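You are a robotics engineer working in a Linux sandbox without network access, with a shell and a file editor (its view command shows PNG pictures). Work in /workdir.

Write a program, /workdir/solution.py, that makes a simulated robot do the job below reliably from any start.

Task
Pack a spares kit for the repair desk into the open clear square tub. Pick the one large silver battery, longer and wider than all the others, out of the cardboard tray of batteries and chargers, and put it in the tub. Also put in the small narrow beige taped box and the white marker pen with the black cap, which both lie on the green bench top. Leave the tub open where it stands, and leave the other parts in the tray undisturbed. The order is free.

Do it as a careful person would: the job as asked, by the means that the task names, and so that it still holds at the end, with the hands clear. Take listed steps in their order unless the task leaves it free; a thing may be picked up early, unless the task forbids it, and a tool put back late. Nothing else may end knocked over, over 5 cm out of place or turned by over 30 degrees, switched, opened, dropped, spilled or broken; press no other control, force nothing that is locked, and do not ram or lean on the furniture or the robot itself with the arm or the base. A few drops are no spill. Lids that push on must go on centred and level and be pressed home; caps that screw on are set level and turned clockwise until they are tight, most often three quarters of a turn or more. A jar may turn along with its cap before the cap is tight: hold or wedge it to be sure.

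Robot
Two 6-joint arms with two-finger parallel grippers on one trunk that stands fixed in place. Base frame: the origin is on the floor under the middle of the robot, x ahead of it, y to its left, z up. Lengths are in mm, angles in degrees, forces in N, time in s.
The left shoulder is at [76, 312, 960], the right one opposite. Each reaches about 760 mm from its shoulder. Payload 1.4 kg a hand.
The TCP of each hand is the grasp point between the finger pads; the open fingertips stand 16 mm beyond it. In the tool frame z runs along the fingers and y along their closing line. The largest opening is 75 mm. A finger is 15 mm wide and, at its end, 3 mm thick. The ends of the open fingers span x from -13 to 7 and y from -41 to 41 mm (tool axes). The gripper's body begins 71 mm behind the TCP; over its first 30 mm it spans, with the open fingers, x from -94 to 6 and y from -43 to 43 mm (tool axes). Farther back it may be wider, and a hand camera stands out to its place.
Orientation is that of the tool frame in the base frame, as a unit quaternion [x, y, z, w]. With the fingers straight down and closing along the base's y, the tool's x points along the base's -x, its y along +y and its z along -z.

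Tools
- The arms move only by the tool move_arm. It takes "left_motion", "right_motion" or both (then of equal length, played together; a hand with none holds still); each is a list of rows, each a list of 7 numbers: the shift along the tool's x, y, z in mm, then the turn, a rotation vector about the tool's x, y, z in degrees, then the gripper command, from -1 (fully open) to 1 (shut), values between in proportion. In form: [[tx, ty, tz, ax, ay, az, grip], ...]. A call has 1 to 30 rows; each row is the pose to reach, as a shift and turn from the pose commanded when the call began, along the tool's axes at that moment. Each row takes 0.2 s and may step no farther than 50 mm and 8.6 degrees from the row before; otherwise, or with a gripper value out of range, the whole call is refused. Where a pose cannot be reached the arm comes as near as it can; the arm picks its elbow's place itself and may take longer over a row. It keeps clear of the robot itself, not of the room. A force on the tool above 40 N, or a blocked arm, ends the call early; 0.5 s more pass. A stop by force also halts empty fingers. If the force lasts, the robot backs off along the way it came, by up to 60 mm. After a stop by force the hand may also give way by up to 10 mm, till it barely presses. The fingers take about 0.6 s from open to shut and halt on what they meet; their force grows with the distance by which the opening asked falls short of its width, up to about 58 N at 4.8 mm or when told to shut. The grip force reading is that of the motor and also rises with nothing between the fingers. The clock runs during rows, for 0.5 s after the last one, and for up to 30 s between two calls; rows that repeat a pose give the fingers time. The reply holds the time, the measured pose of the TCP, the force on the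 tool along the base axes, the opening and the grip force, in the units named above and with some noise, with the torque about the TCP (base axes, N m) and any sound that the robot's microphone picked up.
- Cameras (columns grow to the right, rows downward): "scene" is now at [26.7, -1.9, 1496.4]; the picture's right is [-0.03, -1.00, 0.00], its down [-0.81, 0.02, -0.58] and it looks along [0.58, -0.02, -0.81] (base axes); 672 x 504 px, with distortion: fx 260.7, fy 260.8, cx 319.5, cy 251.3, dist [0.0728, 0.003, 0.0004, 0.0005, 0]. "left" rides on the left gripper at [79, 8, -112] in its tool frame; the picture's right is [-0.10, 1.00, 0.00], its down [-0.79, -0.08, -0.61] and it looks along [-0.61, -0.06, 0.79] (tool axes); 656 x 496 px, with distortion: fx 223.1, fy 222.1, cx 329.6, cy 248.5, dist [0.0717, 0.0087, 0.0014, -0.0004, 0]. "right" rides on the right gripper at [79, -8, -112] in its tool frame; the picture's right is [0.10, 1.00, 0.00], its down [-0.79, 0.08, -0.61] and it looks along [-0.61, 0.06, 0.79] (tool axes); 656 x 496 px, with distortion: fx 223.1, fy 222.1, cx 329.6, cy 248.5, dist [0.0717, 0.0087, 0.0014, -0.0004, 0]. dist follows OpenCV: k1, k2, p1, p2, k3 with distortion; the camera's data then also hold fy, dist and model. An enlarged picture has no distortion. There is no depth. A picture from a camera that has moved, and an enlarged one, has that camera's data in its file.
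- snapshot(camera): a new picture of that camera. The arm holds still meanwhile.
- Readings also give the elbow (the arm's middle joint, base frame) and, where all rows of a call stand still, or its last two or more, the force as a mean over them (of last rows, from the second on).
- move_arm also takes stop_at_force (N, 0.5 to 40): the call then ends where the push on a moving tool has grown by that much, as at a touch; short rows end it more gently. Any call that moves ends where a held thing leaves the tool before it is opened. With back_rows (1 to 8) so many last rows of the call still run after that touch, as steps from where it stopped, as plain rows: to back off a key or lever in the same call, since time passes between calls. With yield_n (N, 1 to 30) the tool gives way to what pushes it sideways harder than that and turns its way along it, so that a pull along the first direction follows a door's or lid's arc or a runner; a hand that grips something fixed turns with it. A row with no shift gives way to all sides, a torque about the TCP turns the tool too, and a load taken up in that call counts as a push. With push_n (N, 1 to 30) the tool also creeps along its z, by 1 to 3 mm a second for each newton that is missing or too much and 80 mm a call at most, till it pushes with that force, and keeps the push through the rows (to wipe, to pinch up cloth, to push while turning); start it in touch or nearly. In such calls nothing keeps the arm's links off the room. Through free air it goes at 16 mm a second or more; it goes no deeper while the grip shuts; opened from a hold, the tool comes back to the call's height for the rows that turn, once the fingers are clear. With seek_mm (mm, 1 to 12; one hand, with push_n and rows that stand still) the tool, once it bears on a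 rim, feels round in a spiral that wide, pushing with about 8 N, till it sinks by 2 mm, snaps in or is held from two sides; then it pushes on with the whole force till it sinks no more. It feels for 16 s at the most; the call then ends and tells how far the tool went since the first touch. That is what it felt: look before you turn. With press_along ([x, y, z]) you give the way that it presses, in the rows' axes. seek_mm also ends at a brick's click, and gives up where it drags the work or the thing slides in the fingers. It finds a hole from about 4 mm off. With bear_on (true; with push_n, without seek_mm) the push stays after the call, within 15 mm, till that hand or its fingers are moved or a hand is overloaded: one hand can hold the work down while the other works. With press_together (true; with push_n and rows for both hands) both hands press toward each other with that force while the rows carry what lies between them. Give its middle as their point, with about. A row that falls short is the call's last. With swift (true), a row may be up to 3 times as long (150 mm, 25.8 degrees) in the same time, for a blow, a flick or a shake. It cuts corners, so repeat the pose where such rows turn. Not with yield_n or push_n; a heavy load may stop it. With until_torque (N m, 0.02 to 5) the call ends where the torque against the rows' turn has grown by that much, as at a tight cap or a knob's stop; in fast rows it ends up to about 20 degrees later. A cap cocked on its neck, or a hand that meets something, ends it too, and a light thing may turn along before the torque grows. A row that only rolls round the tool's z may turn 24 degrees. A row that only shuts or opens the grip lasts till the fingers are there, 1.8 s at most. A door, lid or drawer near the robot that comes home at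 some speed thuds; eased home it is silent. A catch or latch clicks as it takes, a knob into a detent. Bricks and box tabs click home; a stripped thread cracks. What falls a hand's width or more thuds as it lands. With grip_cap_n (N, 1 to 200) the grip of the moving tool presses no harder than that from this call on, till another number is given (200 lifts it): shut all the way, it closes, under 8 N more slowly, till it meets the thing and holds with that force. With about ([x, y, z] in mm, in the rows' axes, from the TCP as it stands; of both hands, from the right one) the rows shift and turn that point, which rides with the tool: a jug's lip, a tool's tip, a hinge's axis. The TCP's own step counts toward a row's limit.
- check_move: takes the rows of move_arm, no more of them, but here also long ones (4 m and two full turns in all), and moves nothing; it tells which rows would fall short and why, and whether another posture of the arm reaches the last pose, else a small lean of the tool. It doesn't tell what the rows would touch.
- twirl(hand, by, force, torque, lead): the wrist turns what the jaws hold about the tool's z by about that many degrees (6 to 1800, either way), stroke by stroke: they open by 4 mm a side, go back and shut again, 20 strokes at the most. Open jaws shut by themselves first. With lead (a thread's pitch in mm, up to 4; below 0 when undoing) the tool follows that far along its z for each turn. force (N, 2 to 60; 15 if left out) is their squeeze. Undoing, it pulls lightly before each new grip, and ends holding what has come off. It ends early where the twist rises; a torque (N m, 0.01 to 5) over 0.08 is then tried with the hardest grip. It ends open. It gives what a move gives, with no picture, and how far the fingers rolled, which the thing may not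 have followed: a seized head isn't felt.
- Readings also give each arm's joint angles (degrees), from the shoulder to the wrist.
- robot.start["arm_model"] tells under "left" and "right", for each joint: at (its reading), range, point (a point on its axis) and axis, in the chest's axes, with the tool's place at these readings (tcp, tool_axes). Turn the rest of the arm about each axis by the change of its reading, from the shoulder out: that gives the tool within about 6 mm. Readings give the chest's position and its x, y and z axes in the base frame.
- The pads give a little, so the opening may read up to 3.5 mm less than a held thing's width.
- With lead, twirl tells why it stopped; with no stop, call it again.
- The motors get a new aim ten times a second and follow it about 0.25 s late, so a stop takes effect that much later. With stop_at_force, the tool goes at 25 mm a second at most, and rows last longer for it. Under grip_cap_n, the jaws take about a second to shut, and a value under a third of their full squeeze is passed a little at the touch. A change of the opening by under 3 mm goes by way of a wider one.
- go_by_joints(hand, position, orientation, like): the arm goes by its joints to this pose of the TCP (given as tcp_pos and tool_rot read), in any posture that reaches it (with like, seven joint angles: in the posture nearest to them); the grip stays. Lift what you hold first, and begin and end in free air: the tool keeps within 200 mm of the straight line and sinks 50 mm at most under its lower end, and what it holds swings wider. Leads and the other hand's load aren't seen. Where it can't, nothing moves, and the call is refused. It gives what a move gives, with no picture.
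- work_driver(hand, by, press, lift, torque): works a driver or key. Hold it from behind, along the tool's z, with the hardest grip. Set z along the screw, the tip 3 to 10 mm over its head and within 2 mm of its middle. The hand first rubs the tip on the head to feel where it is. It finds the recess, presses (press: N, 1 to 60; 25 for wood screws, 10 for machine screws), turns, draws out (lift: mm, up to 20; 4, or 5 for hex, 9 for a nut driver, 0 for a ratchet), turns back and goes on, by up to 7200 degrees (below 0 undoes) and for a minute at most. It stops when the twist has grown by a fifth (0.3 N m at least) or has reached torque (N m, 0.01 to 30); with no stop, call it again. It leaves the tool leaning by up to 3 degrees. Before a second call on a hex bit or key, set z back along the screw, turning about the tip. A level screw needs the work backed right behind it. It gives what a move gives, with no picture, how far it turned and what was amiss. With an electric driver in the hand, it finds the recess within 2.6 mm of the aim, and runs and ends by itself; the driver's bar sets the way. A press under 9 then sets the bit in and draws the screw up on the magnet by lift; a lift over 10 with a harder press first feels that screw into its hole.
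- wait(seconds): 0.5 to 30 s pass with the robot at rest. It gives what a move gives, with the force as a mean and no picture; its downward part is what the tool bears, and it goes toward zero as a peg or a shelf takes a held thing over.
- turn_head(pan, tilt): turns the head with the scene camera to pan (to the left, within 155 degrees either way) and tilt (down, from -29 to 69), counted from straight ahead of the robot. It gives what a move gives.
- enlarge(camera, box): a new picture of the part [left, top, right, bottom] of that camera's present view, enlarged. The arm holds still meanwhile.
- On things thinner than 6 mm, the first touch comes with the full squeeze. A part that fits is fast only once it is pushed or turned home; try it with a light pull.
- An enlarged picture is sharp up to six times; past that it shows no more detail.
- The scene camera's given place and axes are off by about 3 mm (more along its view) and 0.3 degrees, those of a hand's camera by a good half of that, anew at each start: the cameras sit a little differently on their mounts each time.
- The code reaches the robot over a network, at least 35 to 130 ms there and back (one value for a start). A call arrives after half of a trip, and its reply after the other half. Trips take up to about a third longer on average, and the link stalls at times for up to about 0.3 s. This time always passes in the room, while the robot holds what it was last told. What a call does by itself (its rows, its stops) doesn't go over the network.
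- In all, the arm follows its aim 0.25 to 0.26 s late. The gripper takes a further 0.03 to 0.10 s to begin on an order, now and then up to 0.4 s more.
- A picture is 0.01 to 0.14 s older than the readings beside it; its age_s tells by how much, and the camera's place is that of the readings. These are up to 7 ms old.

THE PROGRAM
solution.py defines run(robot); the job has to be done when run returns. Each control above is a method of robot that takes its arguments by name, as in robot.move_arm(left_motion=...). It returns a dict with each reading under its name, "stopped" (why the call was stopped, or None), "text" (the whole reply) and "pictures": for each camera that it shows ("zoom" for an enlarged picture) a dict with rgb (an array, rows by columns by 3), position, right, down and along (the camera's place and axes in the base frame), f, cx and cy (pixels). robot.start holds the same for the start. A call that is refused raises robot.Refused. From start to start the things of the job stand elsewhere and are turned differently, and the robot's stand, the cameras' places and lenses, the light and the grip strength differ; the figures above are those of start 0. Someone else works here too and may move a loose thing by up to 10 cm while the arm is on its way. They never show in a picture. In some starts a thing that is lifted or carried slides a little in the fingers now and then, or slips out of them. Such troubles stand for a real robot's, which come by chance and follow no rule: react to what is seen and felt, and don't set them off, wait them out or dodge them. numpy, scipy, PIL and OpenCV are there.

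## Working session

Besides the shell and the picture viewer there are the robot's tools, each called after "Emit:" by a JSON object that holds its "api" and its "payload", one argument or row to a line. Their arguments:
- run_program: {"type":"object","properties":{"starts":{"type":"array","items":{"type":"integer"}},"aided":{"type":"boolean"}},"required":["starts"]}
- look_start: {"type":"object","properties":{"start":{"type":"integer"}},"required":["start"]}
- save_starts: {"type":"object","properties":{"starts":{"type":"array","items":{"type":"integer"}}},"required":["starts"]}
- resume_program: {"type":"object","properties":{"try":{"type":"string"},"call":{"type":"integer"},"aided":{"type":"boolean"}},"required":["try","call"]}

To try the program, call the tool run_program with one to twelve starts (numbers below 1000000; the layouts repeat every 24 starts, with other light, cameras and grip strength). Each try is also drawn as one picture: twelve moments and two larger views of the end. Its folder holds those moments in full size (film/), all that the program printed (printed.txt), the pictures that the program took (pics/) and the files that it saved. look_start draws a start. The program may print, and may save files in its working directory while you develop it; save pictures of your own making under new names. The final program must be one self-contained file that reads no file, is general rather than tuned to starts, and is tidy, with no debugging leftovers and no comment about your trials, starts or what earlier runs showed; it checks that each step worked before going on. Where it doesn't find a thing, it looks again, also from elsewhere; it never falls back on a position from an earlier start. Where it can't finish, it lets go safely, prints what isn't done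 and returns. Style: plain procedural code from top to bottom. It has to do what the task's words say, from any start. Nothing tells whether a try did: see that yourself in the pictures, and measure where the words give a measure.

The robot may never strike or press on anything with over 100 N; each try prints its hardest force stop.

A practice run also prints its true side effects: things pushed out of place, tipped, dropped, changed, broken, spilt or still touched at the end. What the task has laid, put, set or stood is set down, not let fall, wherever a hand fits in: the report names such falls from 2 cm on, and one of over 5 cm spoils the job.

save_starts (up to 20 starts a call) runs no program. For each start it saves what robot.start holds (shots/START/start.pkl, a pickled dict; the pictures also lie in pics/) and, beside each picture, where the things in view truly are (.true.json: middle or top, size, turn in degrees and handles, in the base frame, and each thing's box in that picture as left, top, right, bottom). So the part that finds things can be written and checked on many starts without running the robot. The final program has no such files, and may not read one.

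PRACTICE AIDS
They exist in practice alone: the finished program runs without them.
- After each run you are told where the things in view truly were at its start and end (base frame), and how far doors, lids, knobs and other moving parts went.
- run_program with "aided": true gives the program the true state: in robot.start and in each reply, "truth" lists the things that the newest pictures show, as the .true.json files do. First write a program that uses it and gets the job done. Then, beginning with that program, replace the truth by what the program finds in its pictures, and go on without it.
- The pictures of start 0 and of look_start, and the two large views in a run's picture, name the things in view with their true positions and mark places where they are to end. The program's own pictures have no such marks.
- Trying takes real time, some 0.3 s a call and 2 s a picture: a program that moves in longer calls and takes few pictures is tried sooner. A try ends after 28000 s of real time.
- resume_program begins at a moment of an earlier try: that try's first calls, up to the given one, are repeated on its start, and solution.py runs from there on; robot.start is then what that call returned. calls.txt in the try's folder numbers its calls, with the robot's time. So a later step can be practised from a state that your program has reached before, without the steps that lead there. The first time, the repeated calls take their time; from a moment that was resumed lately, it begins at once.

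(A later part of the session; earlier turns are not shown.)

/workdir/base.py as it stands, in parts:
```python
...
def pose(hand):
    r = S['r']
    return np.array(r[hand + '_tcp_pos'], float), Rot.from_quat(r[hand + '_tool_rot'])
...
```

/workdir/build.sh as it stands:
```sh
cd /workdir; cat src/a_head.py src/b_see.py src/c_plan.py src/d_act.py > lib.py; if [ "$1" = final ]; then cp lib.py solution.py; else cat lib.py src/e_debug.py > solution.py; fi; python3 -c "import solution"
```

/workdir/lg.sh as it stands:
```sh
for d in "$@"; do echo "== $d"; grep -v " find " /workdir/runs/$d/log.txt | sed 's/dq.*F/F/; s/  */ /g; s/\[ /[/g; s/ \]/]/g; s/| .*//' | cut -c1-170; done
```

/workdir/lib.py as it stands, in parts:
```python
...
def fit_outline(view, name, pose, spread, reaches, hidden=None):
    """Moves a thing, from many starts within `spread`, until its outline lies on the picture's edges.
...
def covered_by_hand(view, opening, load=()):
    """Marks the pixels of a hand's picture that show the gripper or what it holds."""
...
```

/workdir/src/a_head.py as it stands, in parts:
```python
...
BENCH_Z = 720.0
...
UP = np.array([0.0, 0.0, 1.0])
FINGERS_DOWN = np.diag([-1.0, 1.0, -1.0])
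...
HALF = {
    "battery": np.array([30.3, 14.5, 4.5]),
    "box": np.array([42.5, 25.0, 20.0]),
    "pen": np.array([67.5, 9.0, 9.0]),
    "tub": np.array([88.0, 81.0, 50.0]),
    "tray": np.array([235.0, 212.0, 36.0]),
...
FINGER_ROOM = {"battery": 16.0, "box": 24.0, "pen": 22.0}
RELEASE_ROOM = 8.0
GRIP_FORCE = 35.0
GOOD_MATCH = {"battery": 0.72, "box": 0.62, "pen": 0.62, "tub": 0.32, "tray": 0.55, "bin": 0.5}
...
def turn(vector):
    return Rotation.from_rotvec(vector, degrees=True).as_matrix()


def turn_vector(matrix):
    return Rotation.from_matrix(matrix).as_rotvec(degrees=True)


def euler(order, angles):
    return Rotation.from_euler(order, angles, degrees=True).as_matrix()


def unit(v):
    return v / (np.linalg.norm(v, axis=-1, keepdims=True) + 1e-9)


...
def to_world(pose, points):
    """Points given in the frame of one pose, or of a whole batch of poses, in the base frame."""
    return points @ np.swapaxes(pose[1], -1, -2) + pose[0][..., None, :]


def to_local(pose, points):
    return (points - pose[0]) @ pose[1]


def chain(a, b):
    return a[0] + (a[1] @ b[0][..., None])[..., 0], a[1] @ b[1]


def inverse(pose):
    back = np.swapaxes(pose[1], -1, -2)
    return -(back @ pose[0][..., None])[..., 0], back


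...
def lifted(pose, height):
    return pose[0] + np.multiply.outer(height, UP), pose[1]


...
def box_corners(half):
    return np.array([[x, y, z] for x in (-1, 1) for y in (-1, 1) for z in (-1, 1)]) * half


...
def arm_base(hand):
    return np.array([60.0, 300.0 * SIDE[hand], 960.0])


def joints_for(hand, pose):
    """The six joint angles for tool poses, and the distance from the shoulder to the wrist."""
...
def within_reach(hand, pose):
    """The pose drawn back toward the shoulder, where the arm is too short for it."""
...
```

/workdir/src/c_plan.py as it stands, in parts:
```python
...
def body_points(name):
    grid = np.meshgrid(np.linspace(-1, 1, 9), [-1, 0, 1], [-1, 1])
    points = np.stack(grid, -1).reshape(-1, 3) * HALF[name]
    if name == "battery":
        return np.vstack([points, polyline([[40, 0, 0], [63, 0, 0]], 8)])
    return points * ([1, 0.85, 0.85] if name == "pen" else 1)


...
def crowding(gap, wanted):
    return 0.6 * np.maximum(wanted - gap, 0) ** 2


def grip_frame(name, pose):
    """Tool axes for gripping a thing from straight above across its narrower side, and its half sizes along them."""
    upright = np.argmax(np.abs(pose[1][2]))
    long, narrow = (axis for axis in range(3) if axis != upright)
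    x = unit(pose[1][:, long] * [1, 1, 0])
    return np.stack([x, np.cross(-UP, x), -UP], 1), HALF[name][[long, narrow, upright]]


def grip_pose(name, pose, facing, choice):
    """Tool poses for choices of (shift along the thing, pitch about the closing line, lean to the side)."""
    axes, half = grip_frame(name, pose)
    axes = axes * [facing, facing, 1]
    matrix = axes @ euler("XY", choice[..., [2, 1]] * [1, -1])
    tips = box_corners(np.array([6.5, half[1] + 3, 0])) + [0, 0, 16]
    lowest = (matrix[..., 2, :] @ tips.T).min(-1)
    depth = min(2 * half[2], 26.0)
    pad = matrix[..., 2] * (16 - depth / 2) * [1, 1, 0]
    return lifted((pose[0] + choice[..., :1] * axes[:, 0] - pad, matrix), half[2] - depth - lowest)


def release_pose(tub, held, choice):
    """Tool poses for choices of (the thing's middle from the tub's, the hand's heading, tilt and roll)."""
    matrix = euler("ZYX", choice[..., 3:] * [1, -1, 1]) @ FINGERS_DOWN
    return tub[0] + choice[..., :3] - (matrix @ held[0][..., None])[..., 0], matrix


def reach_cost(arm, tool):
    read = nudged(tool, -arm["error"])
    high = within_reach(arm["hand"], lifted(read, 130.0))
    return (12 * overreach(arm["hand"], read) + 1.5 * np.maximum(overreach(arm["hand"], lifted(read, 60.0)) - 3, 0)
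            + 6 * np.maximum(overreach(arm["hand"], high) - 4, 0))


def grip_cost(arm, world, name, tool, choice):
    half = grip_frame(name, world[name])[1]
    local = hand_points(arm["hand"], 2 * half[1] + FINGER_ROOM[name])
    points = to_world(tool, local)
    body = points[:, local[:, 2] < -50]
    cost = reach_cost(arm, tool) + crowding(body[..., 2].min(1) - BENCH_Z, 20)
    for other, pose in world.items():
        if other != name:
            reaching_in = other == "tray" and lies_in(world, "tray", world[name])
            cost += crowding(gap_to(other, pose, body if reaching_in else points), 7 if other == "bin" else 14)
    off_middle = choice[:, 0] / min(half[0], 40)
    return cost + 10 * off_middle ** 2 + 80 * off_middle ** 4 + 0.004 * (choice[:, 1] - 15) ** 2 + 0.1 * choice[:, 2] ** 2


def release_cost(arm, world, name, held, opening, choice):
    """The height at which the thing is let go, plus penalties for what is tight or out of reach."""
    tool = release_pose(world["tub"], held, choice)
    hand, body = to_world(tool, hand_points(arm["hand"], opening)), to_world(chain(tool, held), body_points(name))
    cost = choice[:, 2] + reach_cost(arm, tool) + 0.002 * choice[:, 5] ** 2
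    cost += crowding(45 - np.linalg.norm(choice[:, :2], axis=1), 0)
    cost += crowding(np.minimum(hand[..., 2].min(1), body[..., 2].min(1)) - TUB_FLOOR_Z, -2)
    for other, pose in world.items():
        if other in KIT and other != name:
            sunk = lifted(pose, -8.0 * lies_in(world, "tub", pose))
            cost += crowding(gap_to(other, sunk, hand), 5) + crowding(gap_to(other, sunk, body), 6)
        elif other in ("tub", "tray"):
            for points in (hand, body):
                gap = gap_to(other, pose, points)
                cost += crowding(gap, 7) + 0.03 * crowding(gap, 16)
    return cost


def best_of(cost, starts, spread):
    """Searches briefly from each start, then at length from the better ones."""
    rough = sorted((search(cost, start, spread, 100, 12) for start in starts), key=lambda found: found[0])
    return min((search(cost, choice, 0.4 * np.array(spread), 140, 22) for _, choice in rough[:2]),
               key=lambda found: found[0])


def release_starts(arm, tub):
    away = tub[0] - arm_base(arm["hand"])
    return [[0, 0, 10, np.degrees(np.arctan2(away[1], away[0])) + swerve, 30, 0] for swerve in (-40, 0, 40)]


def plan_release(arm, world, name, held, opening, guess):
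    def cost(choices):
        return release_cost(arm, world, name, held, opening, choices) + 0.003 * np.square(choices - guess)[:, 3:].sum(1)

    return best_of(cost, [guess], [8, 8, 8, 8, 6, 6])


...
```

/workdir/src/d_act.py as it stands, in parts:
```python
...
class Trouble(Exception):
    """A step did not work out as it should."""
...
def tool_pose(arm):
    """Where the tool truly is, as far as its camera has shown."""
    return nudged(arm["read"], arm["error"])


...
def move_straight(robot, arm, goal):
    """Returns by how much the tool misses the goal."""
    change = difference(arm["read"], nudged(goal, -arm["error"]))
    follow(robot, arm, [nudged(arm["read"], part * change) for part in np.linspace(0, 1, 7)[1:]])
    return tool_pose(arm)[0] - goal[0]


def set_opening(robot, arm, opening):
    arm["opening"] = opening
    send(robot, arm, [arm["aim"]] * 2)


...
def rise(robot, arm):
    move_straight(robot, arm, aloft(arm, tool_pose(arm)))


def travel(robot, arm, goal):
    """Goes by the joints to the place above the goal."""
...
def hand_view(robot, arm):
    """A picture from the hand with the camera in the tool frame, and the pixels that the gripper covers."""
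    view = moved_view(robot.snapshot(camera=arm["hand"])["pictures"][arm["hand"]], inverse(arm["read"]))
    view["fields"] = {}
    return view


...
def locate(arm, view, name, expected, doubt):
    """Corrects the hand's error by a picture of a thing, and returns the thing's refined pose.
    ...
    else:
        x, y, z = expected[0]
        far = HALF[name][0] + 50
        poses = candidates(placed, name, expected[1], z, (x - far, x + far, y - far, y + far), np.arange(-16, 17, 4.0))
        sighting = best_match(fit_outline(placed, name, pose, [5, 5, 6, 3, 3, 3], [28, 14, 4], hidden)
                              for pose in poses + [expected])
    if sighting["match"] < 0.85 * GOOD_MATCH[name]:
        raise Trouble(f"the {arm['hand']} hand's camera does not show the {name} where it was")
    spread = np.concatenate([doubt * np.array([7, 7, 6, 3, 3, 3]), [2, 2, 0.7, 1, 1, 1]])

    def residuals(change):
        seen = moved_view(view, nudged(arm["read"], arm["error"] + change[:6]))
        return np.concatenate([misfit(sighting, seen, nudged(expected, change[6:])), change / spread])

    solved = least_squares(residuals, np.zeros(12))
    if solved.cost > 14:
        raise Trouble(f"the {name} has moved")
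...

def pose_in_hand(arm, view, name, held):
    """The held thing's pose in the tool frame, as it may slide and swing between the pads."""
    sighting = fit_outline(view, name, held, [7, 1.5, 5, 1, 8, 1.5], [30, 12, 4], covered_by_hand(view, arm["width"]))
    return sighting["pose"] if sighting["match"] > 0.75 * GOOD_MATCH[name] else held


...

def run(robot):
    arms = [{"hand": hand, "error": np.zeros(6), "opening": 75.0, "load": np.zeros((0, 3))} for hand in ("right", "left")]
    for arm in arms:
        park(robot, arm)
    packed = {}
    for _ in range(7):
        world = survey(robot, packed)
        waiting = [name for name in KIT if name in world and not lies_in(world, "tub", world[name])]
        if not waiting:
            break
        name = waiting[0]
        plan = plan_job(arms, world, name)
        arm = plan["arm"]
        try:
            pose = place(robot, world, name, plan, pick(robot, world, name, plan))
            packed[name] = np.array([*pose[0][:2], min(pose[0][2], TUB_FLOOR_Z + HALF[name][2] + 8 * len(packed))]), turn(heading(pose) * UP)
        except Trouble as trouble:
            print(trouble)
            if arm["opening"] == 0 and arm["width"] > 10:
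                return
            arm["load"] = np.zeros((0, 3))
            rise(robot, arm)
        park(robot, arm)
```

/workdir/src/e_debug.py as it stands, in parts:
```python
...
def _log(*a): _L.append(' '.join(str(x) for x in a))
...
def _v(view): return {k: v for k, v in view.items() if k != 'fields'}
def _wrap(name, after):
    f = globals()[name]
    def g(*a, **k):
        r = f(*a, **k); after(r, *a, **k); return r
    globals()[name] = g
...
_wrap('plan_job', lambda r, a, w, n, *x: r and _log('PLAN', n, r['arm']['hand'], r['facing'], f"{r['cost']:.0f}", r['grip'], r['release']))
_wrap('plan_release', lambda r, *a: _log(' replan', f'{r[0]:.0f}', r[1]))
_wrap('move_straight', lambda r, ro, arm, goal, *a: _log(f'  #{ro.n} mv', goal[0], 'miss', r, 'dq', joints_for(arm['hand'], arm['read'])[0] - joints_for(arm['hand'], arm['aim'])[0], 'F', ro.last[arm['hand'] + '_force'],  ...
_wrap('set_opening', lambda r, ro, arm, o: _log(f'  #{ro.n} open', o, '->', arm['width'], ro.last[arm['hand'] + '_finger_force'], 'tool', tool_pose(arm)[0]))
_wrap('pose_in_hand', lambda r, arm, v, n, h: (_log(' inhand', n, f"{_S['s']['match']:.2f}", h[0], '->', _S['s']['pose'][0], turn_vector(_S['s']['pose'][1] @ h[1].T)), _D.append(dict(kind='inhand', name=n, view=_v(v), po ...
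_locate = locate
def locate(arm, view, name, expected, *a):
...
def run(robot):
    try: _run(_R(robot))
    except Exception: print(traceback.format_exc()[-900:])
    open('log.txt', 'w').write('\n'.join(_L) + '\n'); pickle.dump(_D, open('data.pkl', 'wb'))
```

Emit:
{"api": "run_program", "payload": {
  "starts": [0,1],
  "aided": true
}}

```text
start 0: the program ran to its end; ended at 274 s after 116 calls; force stops 0; side effects: none; picture: runs/009_start0/film.png
truly, at the start (base frame, mm): large battery middle [570.0, 355.0, 731.0], turned -92.0 degrees; clear kit tub middle [553.0, -5.0, 770.0], turned 85.0 degrees; narrow taped box middle [524.0, -165.0, 740.0], turned -51.0 degrees; marker pen middle [379.0, -17.0, 729.0], turned -16.0 degrees; kit leaflet middle [357.0, 478.0, 753.0], its own corners [[387.0, 520.0, 752.0], [333.0, 524.0, 752.0], [327.0, 436.0, 752.0], [381.0, 432.0, 753.0]], 100% lying open; folded leaflet middle [357.0, 469.0, 752.0], turned -178.0 degrees; folded leaflet middle [358.0, 467.0, 749.0], turned 179.0 degrees; folded leaflet middle [357.0, 472.0, 743.0], turned -177.0 degrees; fitting guide middle [387.0, 468.0, 756.0], its own corners [[441.0, 518.0, 734.0], [328.0, 517.0, 759.0], [330.0, 417.0, 764.0], [445.0, 419.0, 739.0]], 100% lying open; folded leaflet middle [358.0, 472.0, 740.0], turned 177.0 degrees; folded leaflet middle [357.0, 471.0, 738.0], turned 176.0 degrees; folded leaflet middle [359.0, 470.0, 732.0], turned 179.0 degrees; folded leaflet middle [357.0, 471.0, 729.0], turned -178.0 degrees; folded leaflet middle [358.0, 469.0, 728.0], turned 178.0 degrees; folded leaflet middle [357.0, 468.0, 726.0], turned 180.0 degrees; usb charger middle [441.0, 429.0, 758.0], turned -150.0 degrees
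truly, at the end (base frame, mm): large battery middle [569.0, -12.0, 728.0], turned -95.0 degrees; clear kit tub middle [553.0, -5.0, 770.0], turned 85.0 degrees; narrow taped box middle [548.0, -2.0, 752.0], turned -6.0 degrees; marker pen middle [539.0, -13.0, 778.0], turned -57.0 degrees; fitting guide middle [387.0, 468.0, 755.0], its own corners [[442.0, 518.0, 735.0], [327.0, 516.0, 757.0], [330.0, 417.0, 764.0], [445.0, 419.0, 739.0]], 100% lying open; usb charger middle [441.0, 429.0, 758.0], turned -150.0 degrees; usb charger middle [442.0, 427.0, 749.0], turned -155.0 degrees; usb charger middle [430.0, 419.0, 737.0], turned -63.0 degrees; usb charger middle [454.0, 468.0, 742.0], turned -178.0 degrees; small battery middle [360.0, 336.0, 750.0], turned 140.0 degrees; small battery middle [371.0, 350.0, 743.0], turned 77.0 degrees; usb charger middle [461.0, 515.0, 729.0], turned -164.0 degrees; usb charger middle [474.0, 497.0, 740.0], turned -170.0 degrees; small battery middle [405.0, 340.0, 744.0], turned 0.0 degrees; small battery middle [367.0, 349.0, 735.0], turned 108.0 degrees; usb charger middle [442.0, 393.0, 743.0], turned -150.0 degrees
truly, parts that move: dot-marked carton bottom plain-side flap turns from 0 (shut) to 120 (open) degrees: 89.9 at the start, 89.9 to 89.9 on the way, 89.9 at the end; ring-marked carton tongue turns from 18 (shut) to 108 (open) degrees: 100 at the start, 100 to 100 on the way, 100 at the end; ring-marked carton lid turns from 0 (shut) to 150 (open) degrees: 88 at the start, 88 to 88 on the way, 88 at the end; ring-marked carton seam-side flap turns from 0 (shut) to 120 (open) degrees: 92 at the start, 92 to 92 on the way, 92 at the end

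start 1: the program ran to its end; ended at 269 s after 117 calls; force stops 0; side effects: none; picture: runs/009_start1/film.png
truly, at the start (base frame, mm): large battery middle [570.0, 406.0, 731.0], turned -92.0 degrees; clear kit tub middle [639.0, 40.0, 770.0], turned -176.0 degrees; narrow taped box middle [516.0, -103.0, 740.0], turned -171.0 degrees; marker pen middle [434.0, -3.0, 729.0], turned -32.0 degrees; kit leaflet middle [357.0, 528.0, 753.0], its own corners [[386.0, 570.0, 752.0], [333.0, 574.0, 752.0], [327.0, 486.0, 752.0], [381.0, 483.0, 753.0]], 100% lying open; folded leaflet middle [358.0, 517.0, 749.0], turned 179.0 degrees; fitting guide middle [387.0, 518.0, 756.0], its own corners [[441.0, 569.0, 734.0], [327.0, 567.0, 759.0], [329.0, 467.0, 764.0], [444.0, 469.0, 739.0]], 100% lying open; folded leaflet middle [358.0, 520.0, 732.0], turned 179.0 degrees; folded leaflet middle [358.0, 519.0, 728.0], turned 178.0 degrees; small battery middle [360.0, 386.0, 750.0], turned 140.0 degrees; small battery middle [371.0, 401.0, 743.0], turned 77.0 degrees; small battery middle [405.0, 390.0, 744.0], turned 0.0 degrees; small battery middle [367.0, 399.0, 735.0], turned 108.0 degrees; usb charger middle [440.0, 479.0, 758.0], turned -150.0 degrees; small battery middle [368.0, 379.0, 728.0], turned -162.0 degrees; usb charger middle [430.0, 469.0, 737.0], turned -64.0 degrees
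truly, at the end (base frame, mm): large battery middle [658.0, 3.0, 728.0], turned 3.0 degrees; clear kit tub middle [639.0, 40.0, 770.0], turned -176.0 degrees; narrow taped box middle [658.0, 25.0, 752.0], turned -173.0 degrees; marker pen middle [638.0, 67.0, 750.0], turned 2.0 degrees; folded leaflet middle [358.0, 517.0, 749.0], turned 179.0 degrees; fitting guide middle [387.0, 518.0, 755.0], its own corners [[441.0, 569.0, 735.0], [327.0, 567.0, 758.0], [329.0, 467.0, 764.0], [444.0, 469.0, 739.0]], 100% lying open; usb charger middle [440.0, 479.0, 758.0], turned -150.0 degrees; small battery middle [360.0, 386.0, 750.0], turned 140.0 degrees; small battery middle [371.0, 401.0, 743.0], turned 77.0 degrees; small battery middle [405.0, 390.0, 744.0], turned 1.0 degrees; usb charger middle [430.0, 469.0, 737.0], turned -63.0 degrees; usb charger middle [442.0, 477.0, 749.0], turned -155.0 degrees; small battery middle [367.0, 399.0, 735.0], turned 108.0 degrees; usb charger middle [454.0, 518.0, 742.0], turned -178.0 degrees; small battery middle [368.0, 379.0, 728.0], turned -162.0 degrees; usb charger middle [442.0, 443.0, 743.0], turned -150.0 degrees
truly, parts that move: dot-marked carton bottom plain-side flap turns from 0 (shut) to 120 (open) degrees: 89.9 at the start, 89.9 to 89.9 on the way, 89.9 at the end; ring-marked carton tongue turns from 18 (shut) to 108 (open) degrees: 100 at the start, 100 to 100 on the way, 100 at the end; dot-marked carton bottom tongue turns from 18 (shut) to 108 (open) degrees: 108 at the start, 108 to 108 on the way, 108 at the end; dot-marked carton bottom lid turns from 0 (shut) to 150 (open) degrees: 90 at the start, 90 to 90 on the way, 90 at the end; ring-marked carton lid turns from 0 (shut) to 150 (open) degrees: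 88 at the start, 88 to 88 on the way, 88 at the end; dot-marked carton bottom seam-side flap turns from 0 (shut) to 120 (open) degrees: 90 at the start, 90 to 90 on the way, 90 at the end; ring-marked carton plain-side flap turns from 0 (shut) to 120 (open) degrees: 92 at the start, 92 to 92 on the way, 92 at the end; dot-marked carton side turns from 0 (shut) to 84 (open) degrees: 84 at the start, 84 to 84 on the way, 84 at the end
```

```bash
cd /workdir && sh lg.sh 009_start1; grep -h find runs/009_start1/log.txt | tail -5; sh lg.sh 009_start0 | grep -v "truth\|replan" | cut -c1-90
```

```text
== 009_start1
 truth 1 large battery [570. 406. 731. -92. 3.]
 truth 1 clear kit tub [639. 40. 770. -176. 0.]
 truth 1 narrow taped box [516. -103. 740. -171. 0.]
 truth 1 marker pen [434. -3. 729. -32. 0.]
PLAN battery left -1 -19 [-1.4 24.9 -10.2] [-11.7 -20.4 -34. 8.1 28.3 -18.5]
 locate battery 0.86 cost 5.3 err [-1.5 -12.1 -6.9 3.9 0.1 4.3] d [-1.5 -12.1 -6.9 3.9 0.1 4.3]
 #12 mv [570.8 420.4 788.2] miss [0.7 -0.2 2.5] F [-7.3, -3.5, 0.8] w 45.3
 locate battery 0.85 cost 1.7 err [-0.1 -11.9 -4.1 5.2 -0. 4.4] d [1.4 0.2 2.9 1.4 -0.2 0.1]
 #15 mv [570.4 420.3 765.] miss [-1.2 -1. -2.6] F [-0.2, -0.9, 1.7] w 45.3
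 #17 mv [571.2 421. 740.] miss [5.7 1.9 4.6] F [-1.4, -1.0, 0.9] w 45.3
 truth 18 large battery [574. 405. 731. -93. 3.]
 #18 open 0 -> 28.5 34.8 tool [576.6 422.7 742.8]
 truth 19 large battery [562. 402. 855. -93. 3.]
 #20 mv [576.6 422.7 866.7] miss [-13. -4.1 0.5] F [-0.6, -0.3, -2.4] w 28.3
 truth 21 large battery [598. 61. 871. 6. 14.]
 inhand battery 0.44 [0.1 -0. 14.5] -> [-5.4 0. 13.3] [0. 17.8 -0.1]
 locate tub 0.60 cost 2.4 err [-0.5 -4.5 2. 1.1 -0.8 3.5] d [-0.4 7.3 6. -4.1 -0.8 -0.9]
 replan -32 [-8.7 -17.6 -35.1 8.5 29. -17.8]
 truth 24 large battery [637. 25. 855. -1. 25.]
 inhand battery 0.47 [0.1 -0. 14.5] -> [1.5 -0.7 13.9] [0.1 2.1 -0.6]
 locate tub 0.59 cost 0.3 err [-2.1 -5.4 1.2 0.7 -0.3 3.3] d [-1.5 -0.8 -0.8 -0.4 0.5 -0.1]
 replan -32 [-8.5 -17.5 -35.1 8.6 29.1 -17.8]
 truth 27 large battery [647. 23. 782. 0. 25.]
 #28 mv [622.1 21.8 807.] miss [-4.6 0.4 -8.7] F [-3.8, 2.2, -0.1] w 28.3
 truth 29 large battery [649. 23. 748. 0. 24.]
 #30 mv [625.3 21.5 772.] miss [-4.3 2.4 -7.8] F [-7.4, 3.5, 0.7] w 28.3
 truth 31 large battery [658. 19. 738. 0. 25.]
 #32 mv [625.1 20.1 747.] miss [2.5 -2.6 5.7] F [-6.3, 3.7, 3.1] w 28.3
 truth 33 large battery [658. 18. 728. -1. 0.]
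 #33 open 37.0 -> 37.3 0.1 tool [628.1 17.4 752.7]
 #35 mv [628.1 17.4 869.2] miss [-11.6 7.4 2.4] F [6.0, -1.5, 0.4] w 37.3
PLAN box left -1 -16 [2. 39.4 -0.3] [5.4 -0.8 -19.3 8. 39.2 -3.5]
 locate box 0.89 cost 0.5 err [1.5 -2. -1.1 0.1 -1.5 2.9] d [3.6 3.3 -2.3 -0.6 -1.2 -0.5]
 #49 mv [511.6 -106.8 811.7] miss [-7.3 6.4 -6.4] F [-4.0, 5.5, 0.1] w 74.3
 locate box 0.86 cost 0.1 err [1.2 -1.2 -0.2 -0.1 -1.3 2.9] d [-0.3 0.9 0.9 -0.2 0.2 0.]
 #52 mv [511.8 -107.1 788.6] miss [-2.4 0.7 3.1] F [-1.7, 1.6, 0.6] w 74.3
 #54 mv [513.4 -107.6 746.6] miss [-5. 5.6 -5.3] F [-1.0, 0.7, 0.7] w 74.3
 truth 55 narrow taped box [516. -100. 740. -171. 0.]
 #55 open 0 -> 47.6 30.6 tool [509.3 -102.8 742.4]
 truth 56 narrow taped box [503. -90. 861. -171. 0.]
 #57 mv [509.3 -102.8 864.8] miss [-14. 11. -0.9] F [4.7, -5.4, -1.1] w 47.6
 truth 58 narrow taped box [562. 57. 880. -172. 15.]
 inhand box 0.60 [-2.9 -0. 5.4] -> [-3.7 -0.3 4.] [-0. 1.5 -0.3]
 locate tub 0.66 cost 0.2 err [-1. -3.5 2.1 0.2 -1. 2.7] d [-2.2 -2.3 2.3 0.3 0.3 -0.2]
 replan -18 [6.9 -2.1 -19.3 8.3 39. -5.3]
 truth 61 narrow taped box [638. 38. 861. -175. 5.]
 inhand box 0.65 [-3.7 -0.3 4.] -> [-4.1 -0.3 4.] [0. -0.7 -0.1]
 locate tub 0.62 cost 0.4 err [-3. -4.3 2.5 -0.5 -0.9 2.6] d [-2. -0.8 0.4 -0.7 0.1 -0.1]
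 replan -18 [4.7 -1.3 -19.2 8.2 39.6 -4.4]
 truth 64 narrow taped box [646. 39. 804. -175. 3.]
 #65 mv [637. 35.1 811.2] miss [-2.7 -0.8 -3.4] F [-4.6, 2.8, 0.8] w 47.6
 truth 66 narrow taped box [646. 40. 769. -174. 3.]
 #67 mv [639. 35.7 776.2] miss [-2.9 1.5 -4.2] F [-2.7, 0.8, 1.0] w 47.6
 truth 68 large battery [660. 17. 729. -1. 1.]
 truth 68 narrow taped box [651. 38. 753. -174. 4.]
 #69 mv [639.1 34.1 751.2] miss [0.7 -2. 4.7] F [6.0, -3.0, 3.8] w 47.6
 truth 70 large battery [659. 15. 728. -1. 0.]
 truth 70 narrow taped box [651. 39. 751. -175. 16.]
 #70 open 58.0 -> 57.5 0.1 tool [638.4 33.7 750.4]
 truth 71 narrow taped box [651. 44. 750. -178. 14.]
 #72 mv [638.4 33.7 860.5] miss [-9.9 4.6 1.5] F [-0.9, -0.2, -1.9] w 57.5
PLAN pen left -1 8 [-12.2 16.2 -0.9] [0.5 36.8 2.6 3. 54.1 15.5]
 locate pen 0.87 cost 0.5 err [-1.5 -0.4 4.9 1. -1.9 3.2] d [1.5 4. 2.4 1.5 -0.9 0.5]
 #86 mv [442.1 -10. 790.3] miss [-0.7 1.4 -1.7] F [-0.5, 0.7, 0.7] w 40.2
 locate pen 0.84 cost 0.2 err [-0.8 -0.5 3.6 1.2 -1.7 3.1] d [0.7 -0.1 -1.3 0.2 0.2 -0.]
 #89 mv [441.8 -9.9 767.4] miss [-2.7 1.4 -1.5] F [1.0, 0.0, 1.8] w 40.2
 #91 mv [443.7 -10.9 733.4] miss [3.5 -2. 8.7] F [-5.0, 4.6, 3.8] w 40.2
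 truth 92 marker pen [434. -4. 729. -34. 0.]
 #92 open 0 -> 19.1 34.3 tool [450.8 -15.1 742.4]
 truth 93 marker pen [434. -4. 850. -34. 1.]
 #94 mv [450.8 -15.1 865.1] miss [-0.2 0.2 -1.4] F [0.5, -0.6, -2.2] w 19.1
 truth 95 marker pen [541. 55. 872. 2. 7.]
 inhand pen 0.60 [23.7 -0. 6.4] -> [22.5 -0.6 7.6] [0. -0.7 0.1]
 locate tub 0.52 cost 0.2 err [-1.8 -4.3 2.7 0.5 -1.1 2.9] d [-1. -3.8 -0.9 -0.7 0.6 -0.2]
 replan 3 [0.5 32.7 -1.8 -8.2 48. 18.4]
 truth 98 marker pen [634. 70. 882. -3. 33.]
 inhand pen 0.65 [22.5 -0.6 7.6] -> [22.3 -1.5 7.1] [0.1 -0.1 0.5]
 locate tub 0.71 cost 0.4 err [-2.4 -4.9 4.6 -0.2 -1. 2.6] d [-0.6 -0.6 1.9 -0.7 0.1 -0.3]
 replan 2 [0.5 32.5 -1.6 -9.3 47.8 21.]
 truth 101 marker pen [633. 73. 824. -3. 35.]
 #102 mv [647.2 66.5 849.6] miss [-3. -0.3 -4.] F [-0.5, 0.5, 2.6] w 19.1
 truth 103 marker pen [635. 73. 791. -3. 35.]
 #104 mv [649.3 66.7 814.6] miss [-2. 1.2 -3.1] F [-3.2, 0.2, 1.9] w 19.1
 truth 105 large battery [659. 12. 728. -1. 0.]
 truth 105 narrow taped box [660. 34. 752. -175. 13.]
 truth 105 marker pen [636. 73. 766. -2. 35.]
 #106 mv [648.6 65.7 789.6] miss [-0.9 -0. -2.1] F [-5.3, 2.1, 2.1] w 19.1
 truth 107 large battery [658. 3. 728. 3. 0.]
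 truth 107 narrow taped box [658. 25. 752. -173. 17.]
 truth 107 marker pen [638. 67. 750. 2. 18.]
 #107 open 26.0 -> 26.2 0.1 tool [647.7 65.8 787.5]
 #109 mv [647.7 65.8 866.3] miss [0.7 -0.1 -0.4] F [-0.6, 1.0, -1.8] w 26.2
 find battery 0.59 [726.6 103.4 728.5] h-80
 find tub 0.43 [637.   36.2 770. ] h4
 find box 0.44 [669.4  18.6 740. ] h18
 find pen 0.62 [659.8  66.6 729. ] h2
 find battery 0.61 [726.8 103.2 728.5] h-81
== 009_start0
PLAN battery left -1 -31 [2.4 21.4 -9.5] [9.4 14. -42.1 -92.4 21.2 9.3]
 locate battery 0.88 cost 5.3 err [3.7 -12.4 -7.3 3.5 -1. 3.9] d [3.7 -12.4 -7.3 3.5 -1. 3
 #12 mv [575.6 375.5 788.] miss [-1.9 -0.8 -2.6] F [-1.5, -0.7, 1.0] w 45.1
 locate battery 0.87 cost 3.1 err [4.7 -11.3 -2.6 5. -1.3 3.8] d [1.1 1.1 4.8 1.4 -0.3 -0.
 #15 mv [575.2 375.1 764.7] miss [-2.1 -0.5 -2.6] F [-1.2, -1.0, 0.7] w 45.1
 #17 mv [576.7 375.4 739.7] miss [3. 0.4 4.6] F [-1.5, -0.4, 1.4] w 45.1
 #18 open 0 -> 28.6 31.7 tool [582.5 376.4 742.6]
 #20 mv [582.5 376.4 866.2] miss [-0.4 -0.9 -4.1] F [1.6, -0.8, 0.0] w 28.6
 inhand battery 0.67 [-2.7 -0. 15.] -> [-1.5 -0.9 16.5] [0.1 -5.2 -0.9]
 locate tub 0.66 cost 1.9 err [3.6 -4.3 0.5 1.3 -0.1 2.] d [-1.2 7. 3.1 -3.6 1.2 -1.8]
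 inhand battery 0.68 [-1.5 -0.9 16.5] -> [-2.6 -1.1 17.9] [0.1 -0.7 -0.4]
 locate tub 0.70 cost 0.2 err [4.1 -4. 0.9 0.6 -0. 2.] d [0.5 0.3 0.4 -0.7 0. -0.]
 #28 mv [564.9 15.9 806.9] miss [-1. 0.1 -0.3] F [-2.1, 1.8, 0.1] w 28.1
 #30 mv [565.6 15.8 771.9] miss [-3.6 2.6 -4.7] F [-2.9, 0.7, 1.5] w 28.1
 #32 mv [567.4 14. 746.9] miss [5.4 -3.6 8.4] F [-4.3, 2.3, 1.1] w 28.1
 #33 open 37.0 -> 37.1 0.1 tool [573.5 11.5 755.5]
 #35 mv [573.5 11.5 867.3] miss [-14.6 8.6 3.8] F [7.2, -3.0, -0.9] w 37.1
PLAN box right 1 -19 [-1.5 15.9 -0.2] [-4. 1.3 -19.5 -6. 24.4 1.6]
 locate box 0.83 cost 1.8 err [10.1 -1.2 0.4 0.1 -2.7 -2.1] d [10.1 -1.2 0.4 0.1 -2.7 -2.1
 #48 mv [527.9 -167.9 812.3] miss [-1.8 0. -4.1] F [-2.2, -0.9, 1.4] w 75.0
 locate box 0.84 cost 0.2 err [9.4 -1.5 0.5 0.4 -3. -2.] d [-0.8 -0.3 0.2 0.3 -0.3 0.1]
 #51 mv [528.2 -167.8 789.3] miss [-0.3 -0.2 -1.4] F [-1.0, -0.2, 0.7] w 75.0
 #53 mv [528.3 -167.7 747.3] miss [-2.4 -1.2 -1.9] F [0.4, 0.1, 0.4] w 75.0
 #54 open 0 -> 48.3 30.4 tool [524.6 -169. 741.4]
 #56 mv [524.6 -169. 863.7] miss [-0.8 -0.5 -1.] F [-0.2, 0.3, -1.6] w 48.3
 inhand box 0.66 [-0.3 0. 1.6] -> [-2.5 0.1 4.7] [0.2 -2. 0.]
 locate tub 0.58 cost 1.0 err [5.6 3.7 5.1 2.3 -2.7 -2.1] d [-3.7 5.2 4.5 1.9 0.3 -0.2]
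 inhand box 0.73 [-2.5 0.1 4.7] -> [-2.5 0. 4.8] [0.2 0.2 -0.]
 locate tub 0.53 cost 0.2 err [4.8 4.8 4.6 2.1 -2.7 -1.9] d [-0.8 1.1 -0.4 -0.2 -0. 0.2]
 #64 mv [547.3 -8.8 814.3] miss [2.9 1.7 5.2] F [-2.6, -0.3, 1.4] w 48.3
 #66 mv [545.3 -10. 779.3] miss [-3.6 -1.4 -4.] F [-1.7, -1.2, 0.8] w 48.3
 #68 mv [549.9 -7.9 754.3] miss [4. 2.5 1.2] F [-0.5, 0.5, 1.2] w 48.3
 #69 open 58.0 -> 58.1 0.1 tool [554.5 -5. 756.3]
 #71 mv [554.5 -5. 860.7] miss [-11.6 -6.6 2.3] F [3.8, 2.5, 0.4] w 58.1
PLAN pen left -1 9 [1.2 25.2 -0.2] [0. 0. 7.5 -54.7 25.3 0.]
 locate pen 0.86 cost 0.2 err [2.6 -2. 2. 0.8 -1. 1.9] d [-1.5 1.9 1. 0.3 -1. -0.1]
 #85 mv [378.1 -16.1 790.3] miss [-1.4 3. -2.4] F [-1.1, 0.0, 1.7] w 40.0
 locate pen 0.84 cost 0.2 err [3.1 -1.4 0.7 0.9 -1.3 1.8] d [0.6 0.6 -1.2 0.1 -0.3 -0.1]
 #88 mv [377.9 -16.3 767.3] miss [-2.8 2.1 -2.2] F [-0.1, -0.1, 1.6] w 40.0
 #90 mv [379.9 -17.8 733.3] miss [2.7 -3. 6.3] F [-4.5, 3.5, 4.0] w 40.0
 #91 open 0 -> 15.5 35.8 tool [386.5 -24.4 740.5]
 #93 mv [386.5 -24.4 862.6] miss [0.2 0.5 -0.4] F [0.0, 0.0, -3.3] w 15.5
 inhand pen 0.60 [10.8 0. 7.4] -> [9.8 -1.5 10.] [-0.1 -0.6 -0.7]
 locate tub 0.71 cost 0.3 err [3. -3. -0.6 -0.7 -0.5 1.6] d [-0.1 -1.6 -1.3 -1.6 0.8 -0.3]
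 inhand pen 0.65 [9.8 -1.5 10.] -> [9.5 -1.3 10.7] [-0. -0.3 -0.1]
 locate tub 0.63 cost 0.3 err [3.2 -1.2 0. -0.5 -0.7 1.9] d [0.2 1.8 0.6 0.2 -0.2 0.3]
 #101 mv [555.7 -12.3 851.8] miss [1.5 -0.7 3.4] F [0.6, 1.5, 1.0] w 15.5
 #103 mv [554.7 -11.8 816.8] miss [-2.7 1.2 -2.] F [-0.3, -0.7, 1.2] w 15.5
 #105 mv [557.6 -13.2 791.8] miss [4.2 -0.9 5.3] F [-5.8, 3.4, 2.0] w 15.5
 #106 open 26.0 -> 25.5 0.1 tool [561.4 -14.7 797.8]
 #108 mv [561.4 -14.7 865.4] miss [-5.2 3.7 -0.1] F [2.3, -1.7, -1.5] w 25.5
```

```bash
cd /workdir && python3 - <<'E'
s=open('src/c_plan.py').read()
a=s.index("def grip_frame"); b=s.index("def release_pose")
s=s[:a]+'''def grip_frame(name, pose):
    """Tool axes for gripping a thing squarely from above across its narrower side, and its half sizes along them."""
    upright = np.argmax(np.abs(pose[1][2]))
    long, narrow = (axis for axis in range(3) if axis != upright)
    x, z = pose[1][:, long], -pose[1][:, upright] * np.sign(pose[1][2, upright])
    if name == "pen":
        z = unit(x * x[2] - UP)
    return np.stack([x, np.cross(z, x), z], 1), HALF[name][[long, narrow, upright]]


def grip_pose(name, pose, facing, choice):
    """Tool poses for choices of (shift along the thing, pitch about the closing line, lean to the side)."""
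    axes, half = grip_frame(name, pose)
    tilt = euler("XY", choice[..., [2, 1]] * [1, -1])
    tips = box_corners(np.array([6.5, half[1] + 3, 0])) + [0, 0, 16]
    lowest = (tilt[..., 2, :] @ tips.T).max(-1)
    depth = min(2 * half[2], GRIP_DEPTH)
    pad = tilt[..., 2] * (16 - depth / 2)
    place = np.stack([choice[..., 0] - pad[..., 0], -pad[..., 1], depth - half[2] - lowest], -1)
    return chain((pose[0], axes * [facing, facing, 1]), (place, tilt))


'''+s[b:]
a=s.index("def release_starts")
s=s[:a]+'''def plan_release(arm, world, name, held, guess):
    def cost(choices):
        return release_cost(arm, world, name, held, choices) + 0.003 * np.square(choices - guess)[:, 3:].sum(1)

    return best_of(cost, [guess], [8, 8, 8, 8, 6, 6])[1]


def plan_grip(arm, world, name, facing, guesses, spread):
    """The grip, and the release that goes with it, which set a thing down lowest with room to spare."""
    def cost(choices):
        tool = grip_pose(name, world[name], facing, choices[:, :3])
        held = chain(inverse(tool), world[name])
        return grip_cost(arm, world, name, tool, choices[:, :3]) + release_cost(arm, world, name, held, choices[:, 3:])

    total, choice = best_of(cost, guesses, spread * np.array([8, 12, 6, 15, 15, 15, 20, 10, 10]))
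    return {"cost": total, "arm": arm, "facing": facing, "grip": choice[:3], "release": choice[3:]}


def plan_job(arms, world, name):
    """Tries each hand that is near enough, facing either end of the thing."""
    plans = []
    for arm in arms:
        to_thing, to_tub = (world[key][0] - arm_base(arm["hand"]) for key in (name, "tub"))
        if np.linalg.norm(to_thing[:2]) < 720:
            bearing = np.degrees(np.arctan2(to_tub[1], to_tub[0]))
            guesses = [[0, 15, 0, 0, 0, 10, bearing + swerve, 30, 0] for swerve in (-40, 0, 40)]
            plans += [plan_grip(arm, world, name, facing, guesses, 1.0) for facing in (-1, 1)]
    return min(plans, key=lambda plan: plan["cost"], default=None)


'''
s=s.replace("def release_cost(arm, world, name, held, opening, choice):","def release_cost(arm, world, name, held, choice):")
s=s.replace('''    tool = release_pose(world["tub"], held, choice)
''','''    tool = release_pose(world["tub"], held, choice)
    opening = 2 * grip_frame(name, world[name])[1][1] + RELEASE_ROOM
''')
s=s.replace('''    cost = reach_cost(arm, tool) + crowding(body[..., 2].min(1) - BENCH_Z, 20)
''','''    cost = reach_cost(arm, tool) + 0.05 * np.maximum(joints_for(arm["hand"], tool)[1] - 470, 0)
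    cost += crowding(body[..., 2].min(1) - BENCH_Z, 20)
''')
open('src/c_plan.py','w').write(s)

s=open('src/a_head.py').read()
s=s.replace("GRIP_FORCE =","GRIP_DEPTH = 26.0\nGRIP_FORCE =")
open('src/a_head.py','w').write(s)

s=open('src/d_act.py').read()
s=s.replace('''    spread = np.concatenate([doubt * np.array([7, 7, 6, 3, 3, 3]), [2, 2, 0.7, 1, 1, 1]])''','''    own = [2, 2, 2, 4, 4, 1.5] if name == "battery" else [2, 2, 0.7, 1, 1, 1]
    spread = np.concatenate([doubt * np.array([7, 7, 6, 3, 3, 3]), own])''')
a=s.index("def pose_in_hand"); b=s.index("def run(robot)")
s=s[:a]+'''def sight_in_hand(arm, view, name, held):
    """Finds the held thing in the tool frame. It may slide and swing between the pads."""
    return fit_outline(view, name, held, [7, 1.5, 5, 2.5, 6, 1.5], [30, 12, 4], covered_by_hand(view, arm["width"]))


# ---------------------------------------------------------------- the job

def check_hold(arm, name, width):
    if not width - 6 < arm["width"] < width + 5:
        raise Trouble(f"the {name} is not between the fingers")


def pick(robot, world, name, plan):
    """Grips a thing where it lies and returns its pose in the tool frame."""
    arm, facing, half = plan["arm"], plan["facing"], grip_frame(name, world[name])[1]
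    depth = min(2 * half[2], GRIP_DEPTH)
    arm["opening"] = 2 * half[1] + FINGER_ROOM[name]
    travel(robot, arm, grip_pose(name, world[name], facing, plan["grip"]))
    for doubt, height in ((1.0, depth + 40), (0.5, depth + 14), (0.4, -3.0)):
        world[name] = locate(arm, hand_view(robot, arm), name, world[name], doubt)
        if height > 0:
            plan.update(plan_grip(arm, world, name, facing, [[*plan["grip"], *plan["release"]]], 0.3))
        grip = grip_pose(name, world[name], facing, plan["grip"])
        miss = move_straight(robot, arm, lifted(grip, height))
    if np.linalg.norm(miss) > 14:
        raise Trouble(f"the fingers did not get down round the {name}")
    set_opening(robot, arm, 0)
    check_hold(arm, name, 2 * half[1])
    held = to_local(tool_pose(arm), world[name][0]) * [1, 0, 1], grip[1].T @ world[name][1]
    sighting = sight_in_hand(arm, hand_view(robot, arm), name, held)
    if sighting["match"] < 0.6 * GOOD_MATCH[name] or np.linalg.norm(sighting["pose"][0] - held[0]) > 16:
        raise Trouble(f"the {name} sits badly in the fingers")
    return sighting["pose"]


def place(robot, world, name, plan, held):
    """Carries the held thing into the tub, lets go of it there and returns where it should come to rest."""
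    arm, choice, half = plan["arm"], plan["release"], grip_frame(name, world[name])[1]
    arm["load"] = to_world(held, body_points(name))
    rise(robot, arm)
    check_hold(arm, name, 2 * half[1])
    ahead = turn(choice[3] * UP)
    goal = world["tub"][0] + ahead @ [-30, 0, 115], ahead @ turn([0, -25, 0]) @ FINGERS_DOWN
    for doubt in (1.0, 0.5):
        travel(robot, arm, goal)
        check_hold(arm, name, 2 * half[1])
        view = hand_view(robot, arm)
        sighting = sight_in_hand(arm, view, name, held)
        if sighting["match"] > 0.75 * GOOD_MATCH[name]:
            held = sighting["pose"]
        arm["load"] = to_world(held, body_points(name))
        world["tub"] = locate(arm, view, "tub", world["tub"], doubt)
        choice = plan_release(arm, world, name, held, choice)
        goal = release_pose(world["tub"], held, choice)
    for height in (60.0, 25.0, 0.0):
        miss = move_straight(robot, arm, lifted(goal, height))
        check_hold(arm, name, 2 * half[1])
        if height > 0 and miss[2] > 12:
            raise Trouble(f"the {name} met something on the way into the tub")
    let_go = chain(tool_pose(arm), held)
    set_opening(robot, arm, 2 * half[1] + RELEASE_ROOM)
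    arm["load"] = np.zeros((0, 3))
    rise(robot, arm)
    return let_go


'''+s[b:]
open('src/d_act.py','w').write(s)

s=open('src/e_debug.py').read()
a=s.index("_wrap('pose_in_hand'"); b=s.index("_locate = locate")
s=s[:a]+'''_wrap('sight_in_hand', lambda r, arm, v, n, h: (_log(' inhand', n, f"{r['match']:.2f}", h[0], '->', r['pose'][0], turn_vector(r['pose'][1] @ h[1].T)), _D.append(dict(kind='inhand', name=n, view=_v(v), pose=r['pose'], match=r['match'], start=h, arm=dict(arm)))))
_follow = follow; _J = []
def follow(robot, arm, path):
    h = arm['hand']; q0 = joints_for(h, arm['read'])[0]; _follow(robot, arm, path)
    _J.append(dict(hand=h, q0=q0, path=np.array([joints_for(h, within_reach(h, p))[0] for p in path]), aim=joints_for(h, arm['aim'])[0], read=joints_for(h, arm['read'])[0], z=tool_pose(arm)[0][2], w=arm['width'], held=arm['opening'] == 0))
'''+s[b:]
s=s.replace("_log(' replan', f'{r[0]:.0f}', r[1])","_log(' replan', r)")
s=s.replace("pickle.dump(_D, open('data.pkl', 'wb'))","pickle.dump(_D, open('data.pkl', 'wb')); pickle.dump(_J, open('joints.pkl', 'wb'))")
open('src/e_debug.py','w').write(s)
E
sh build.sh
```

```text
(no output)
```

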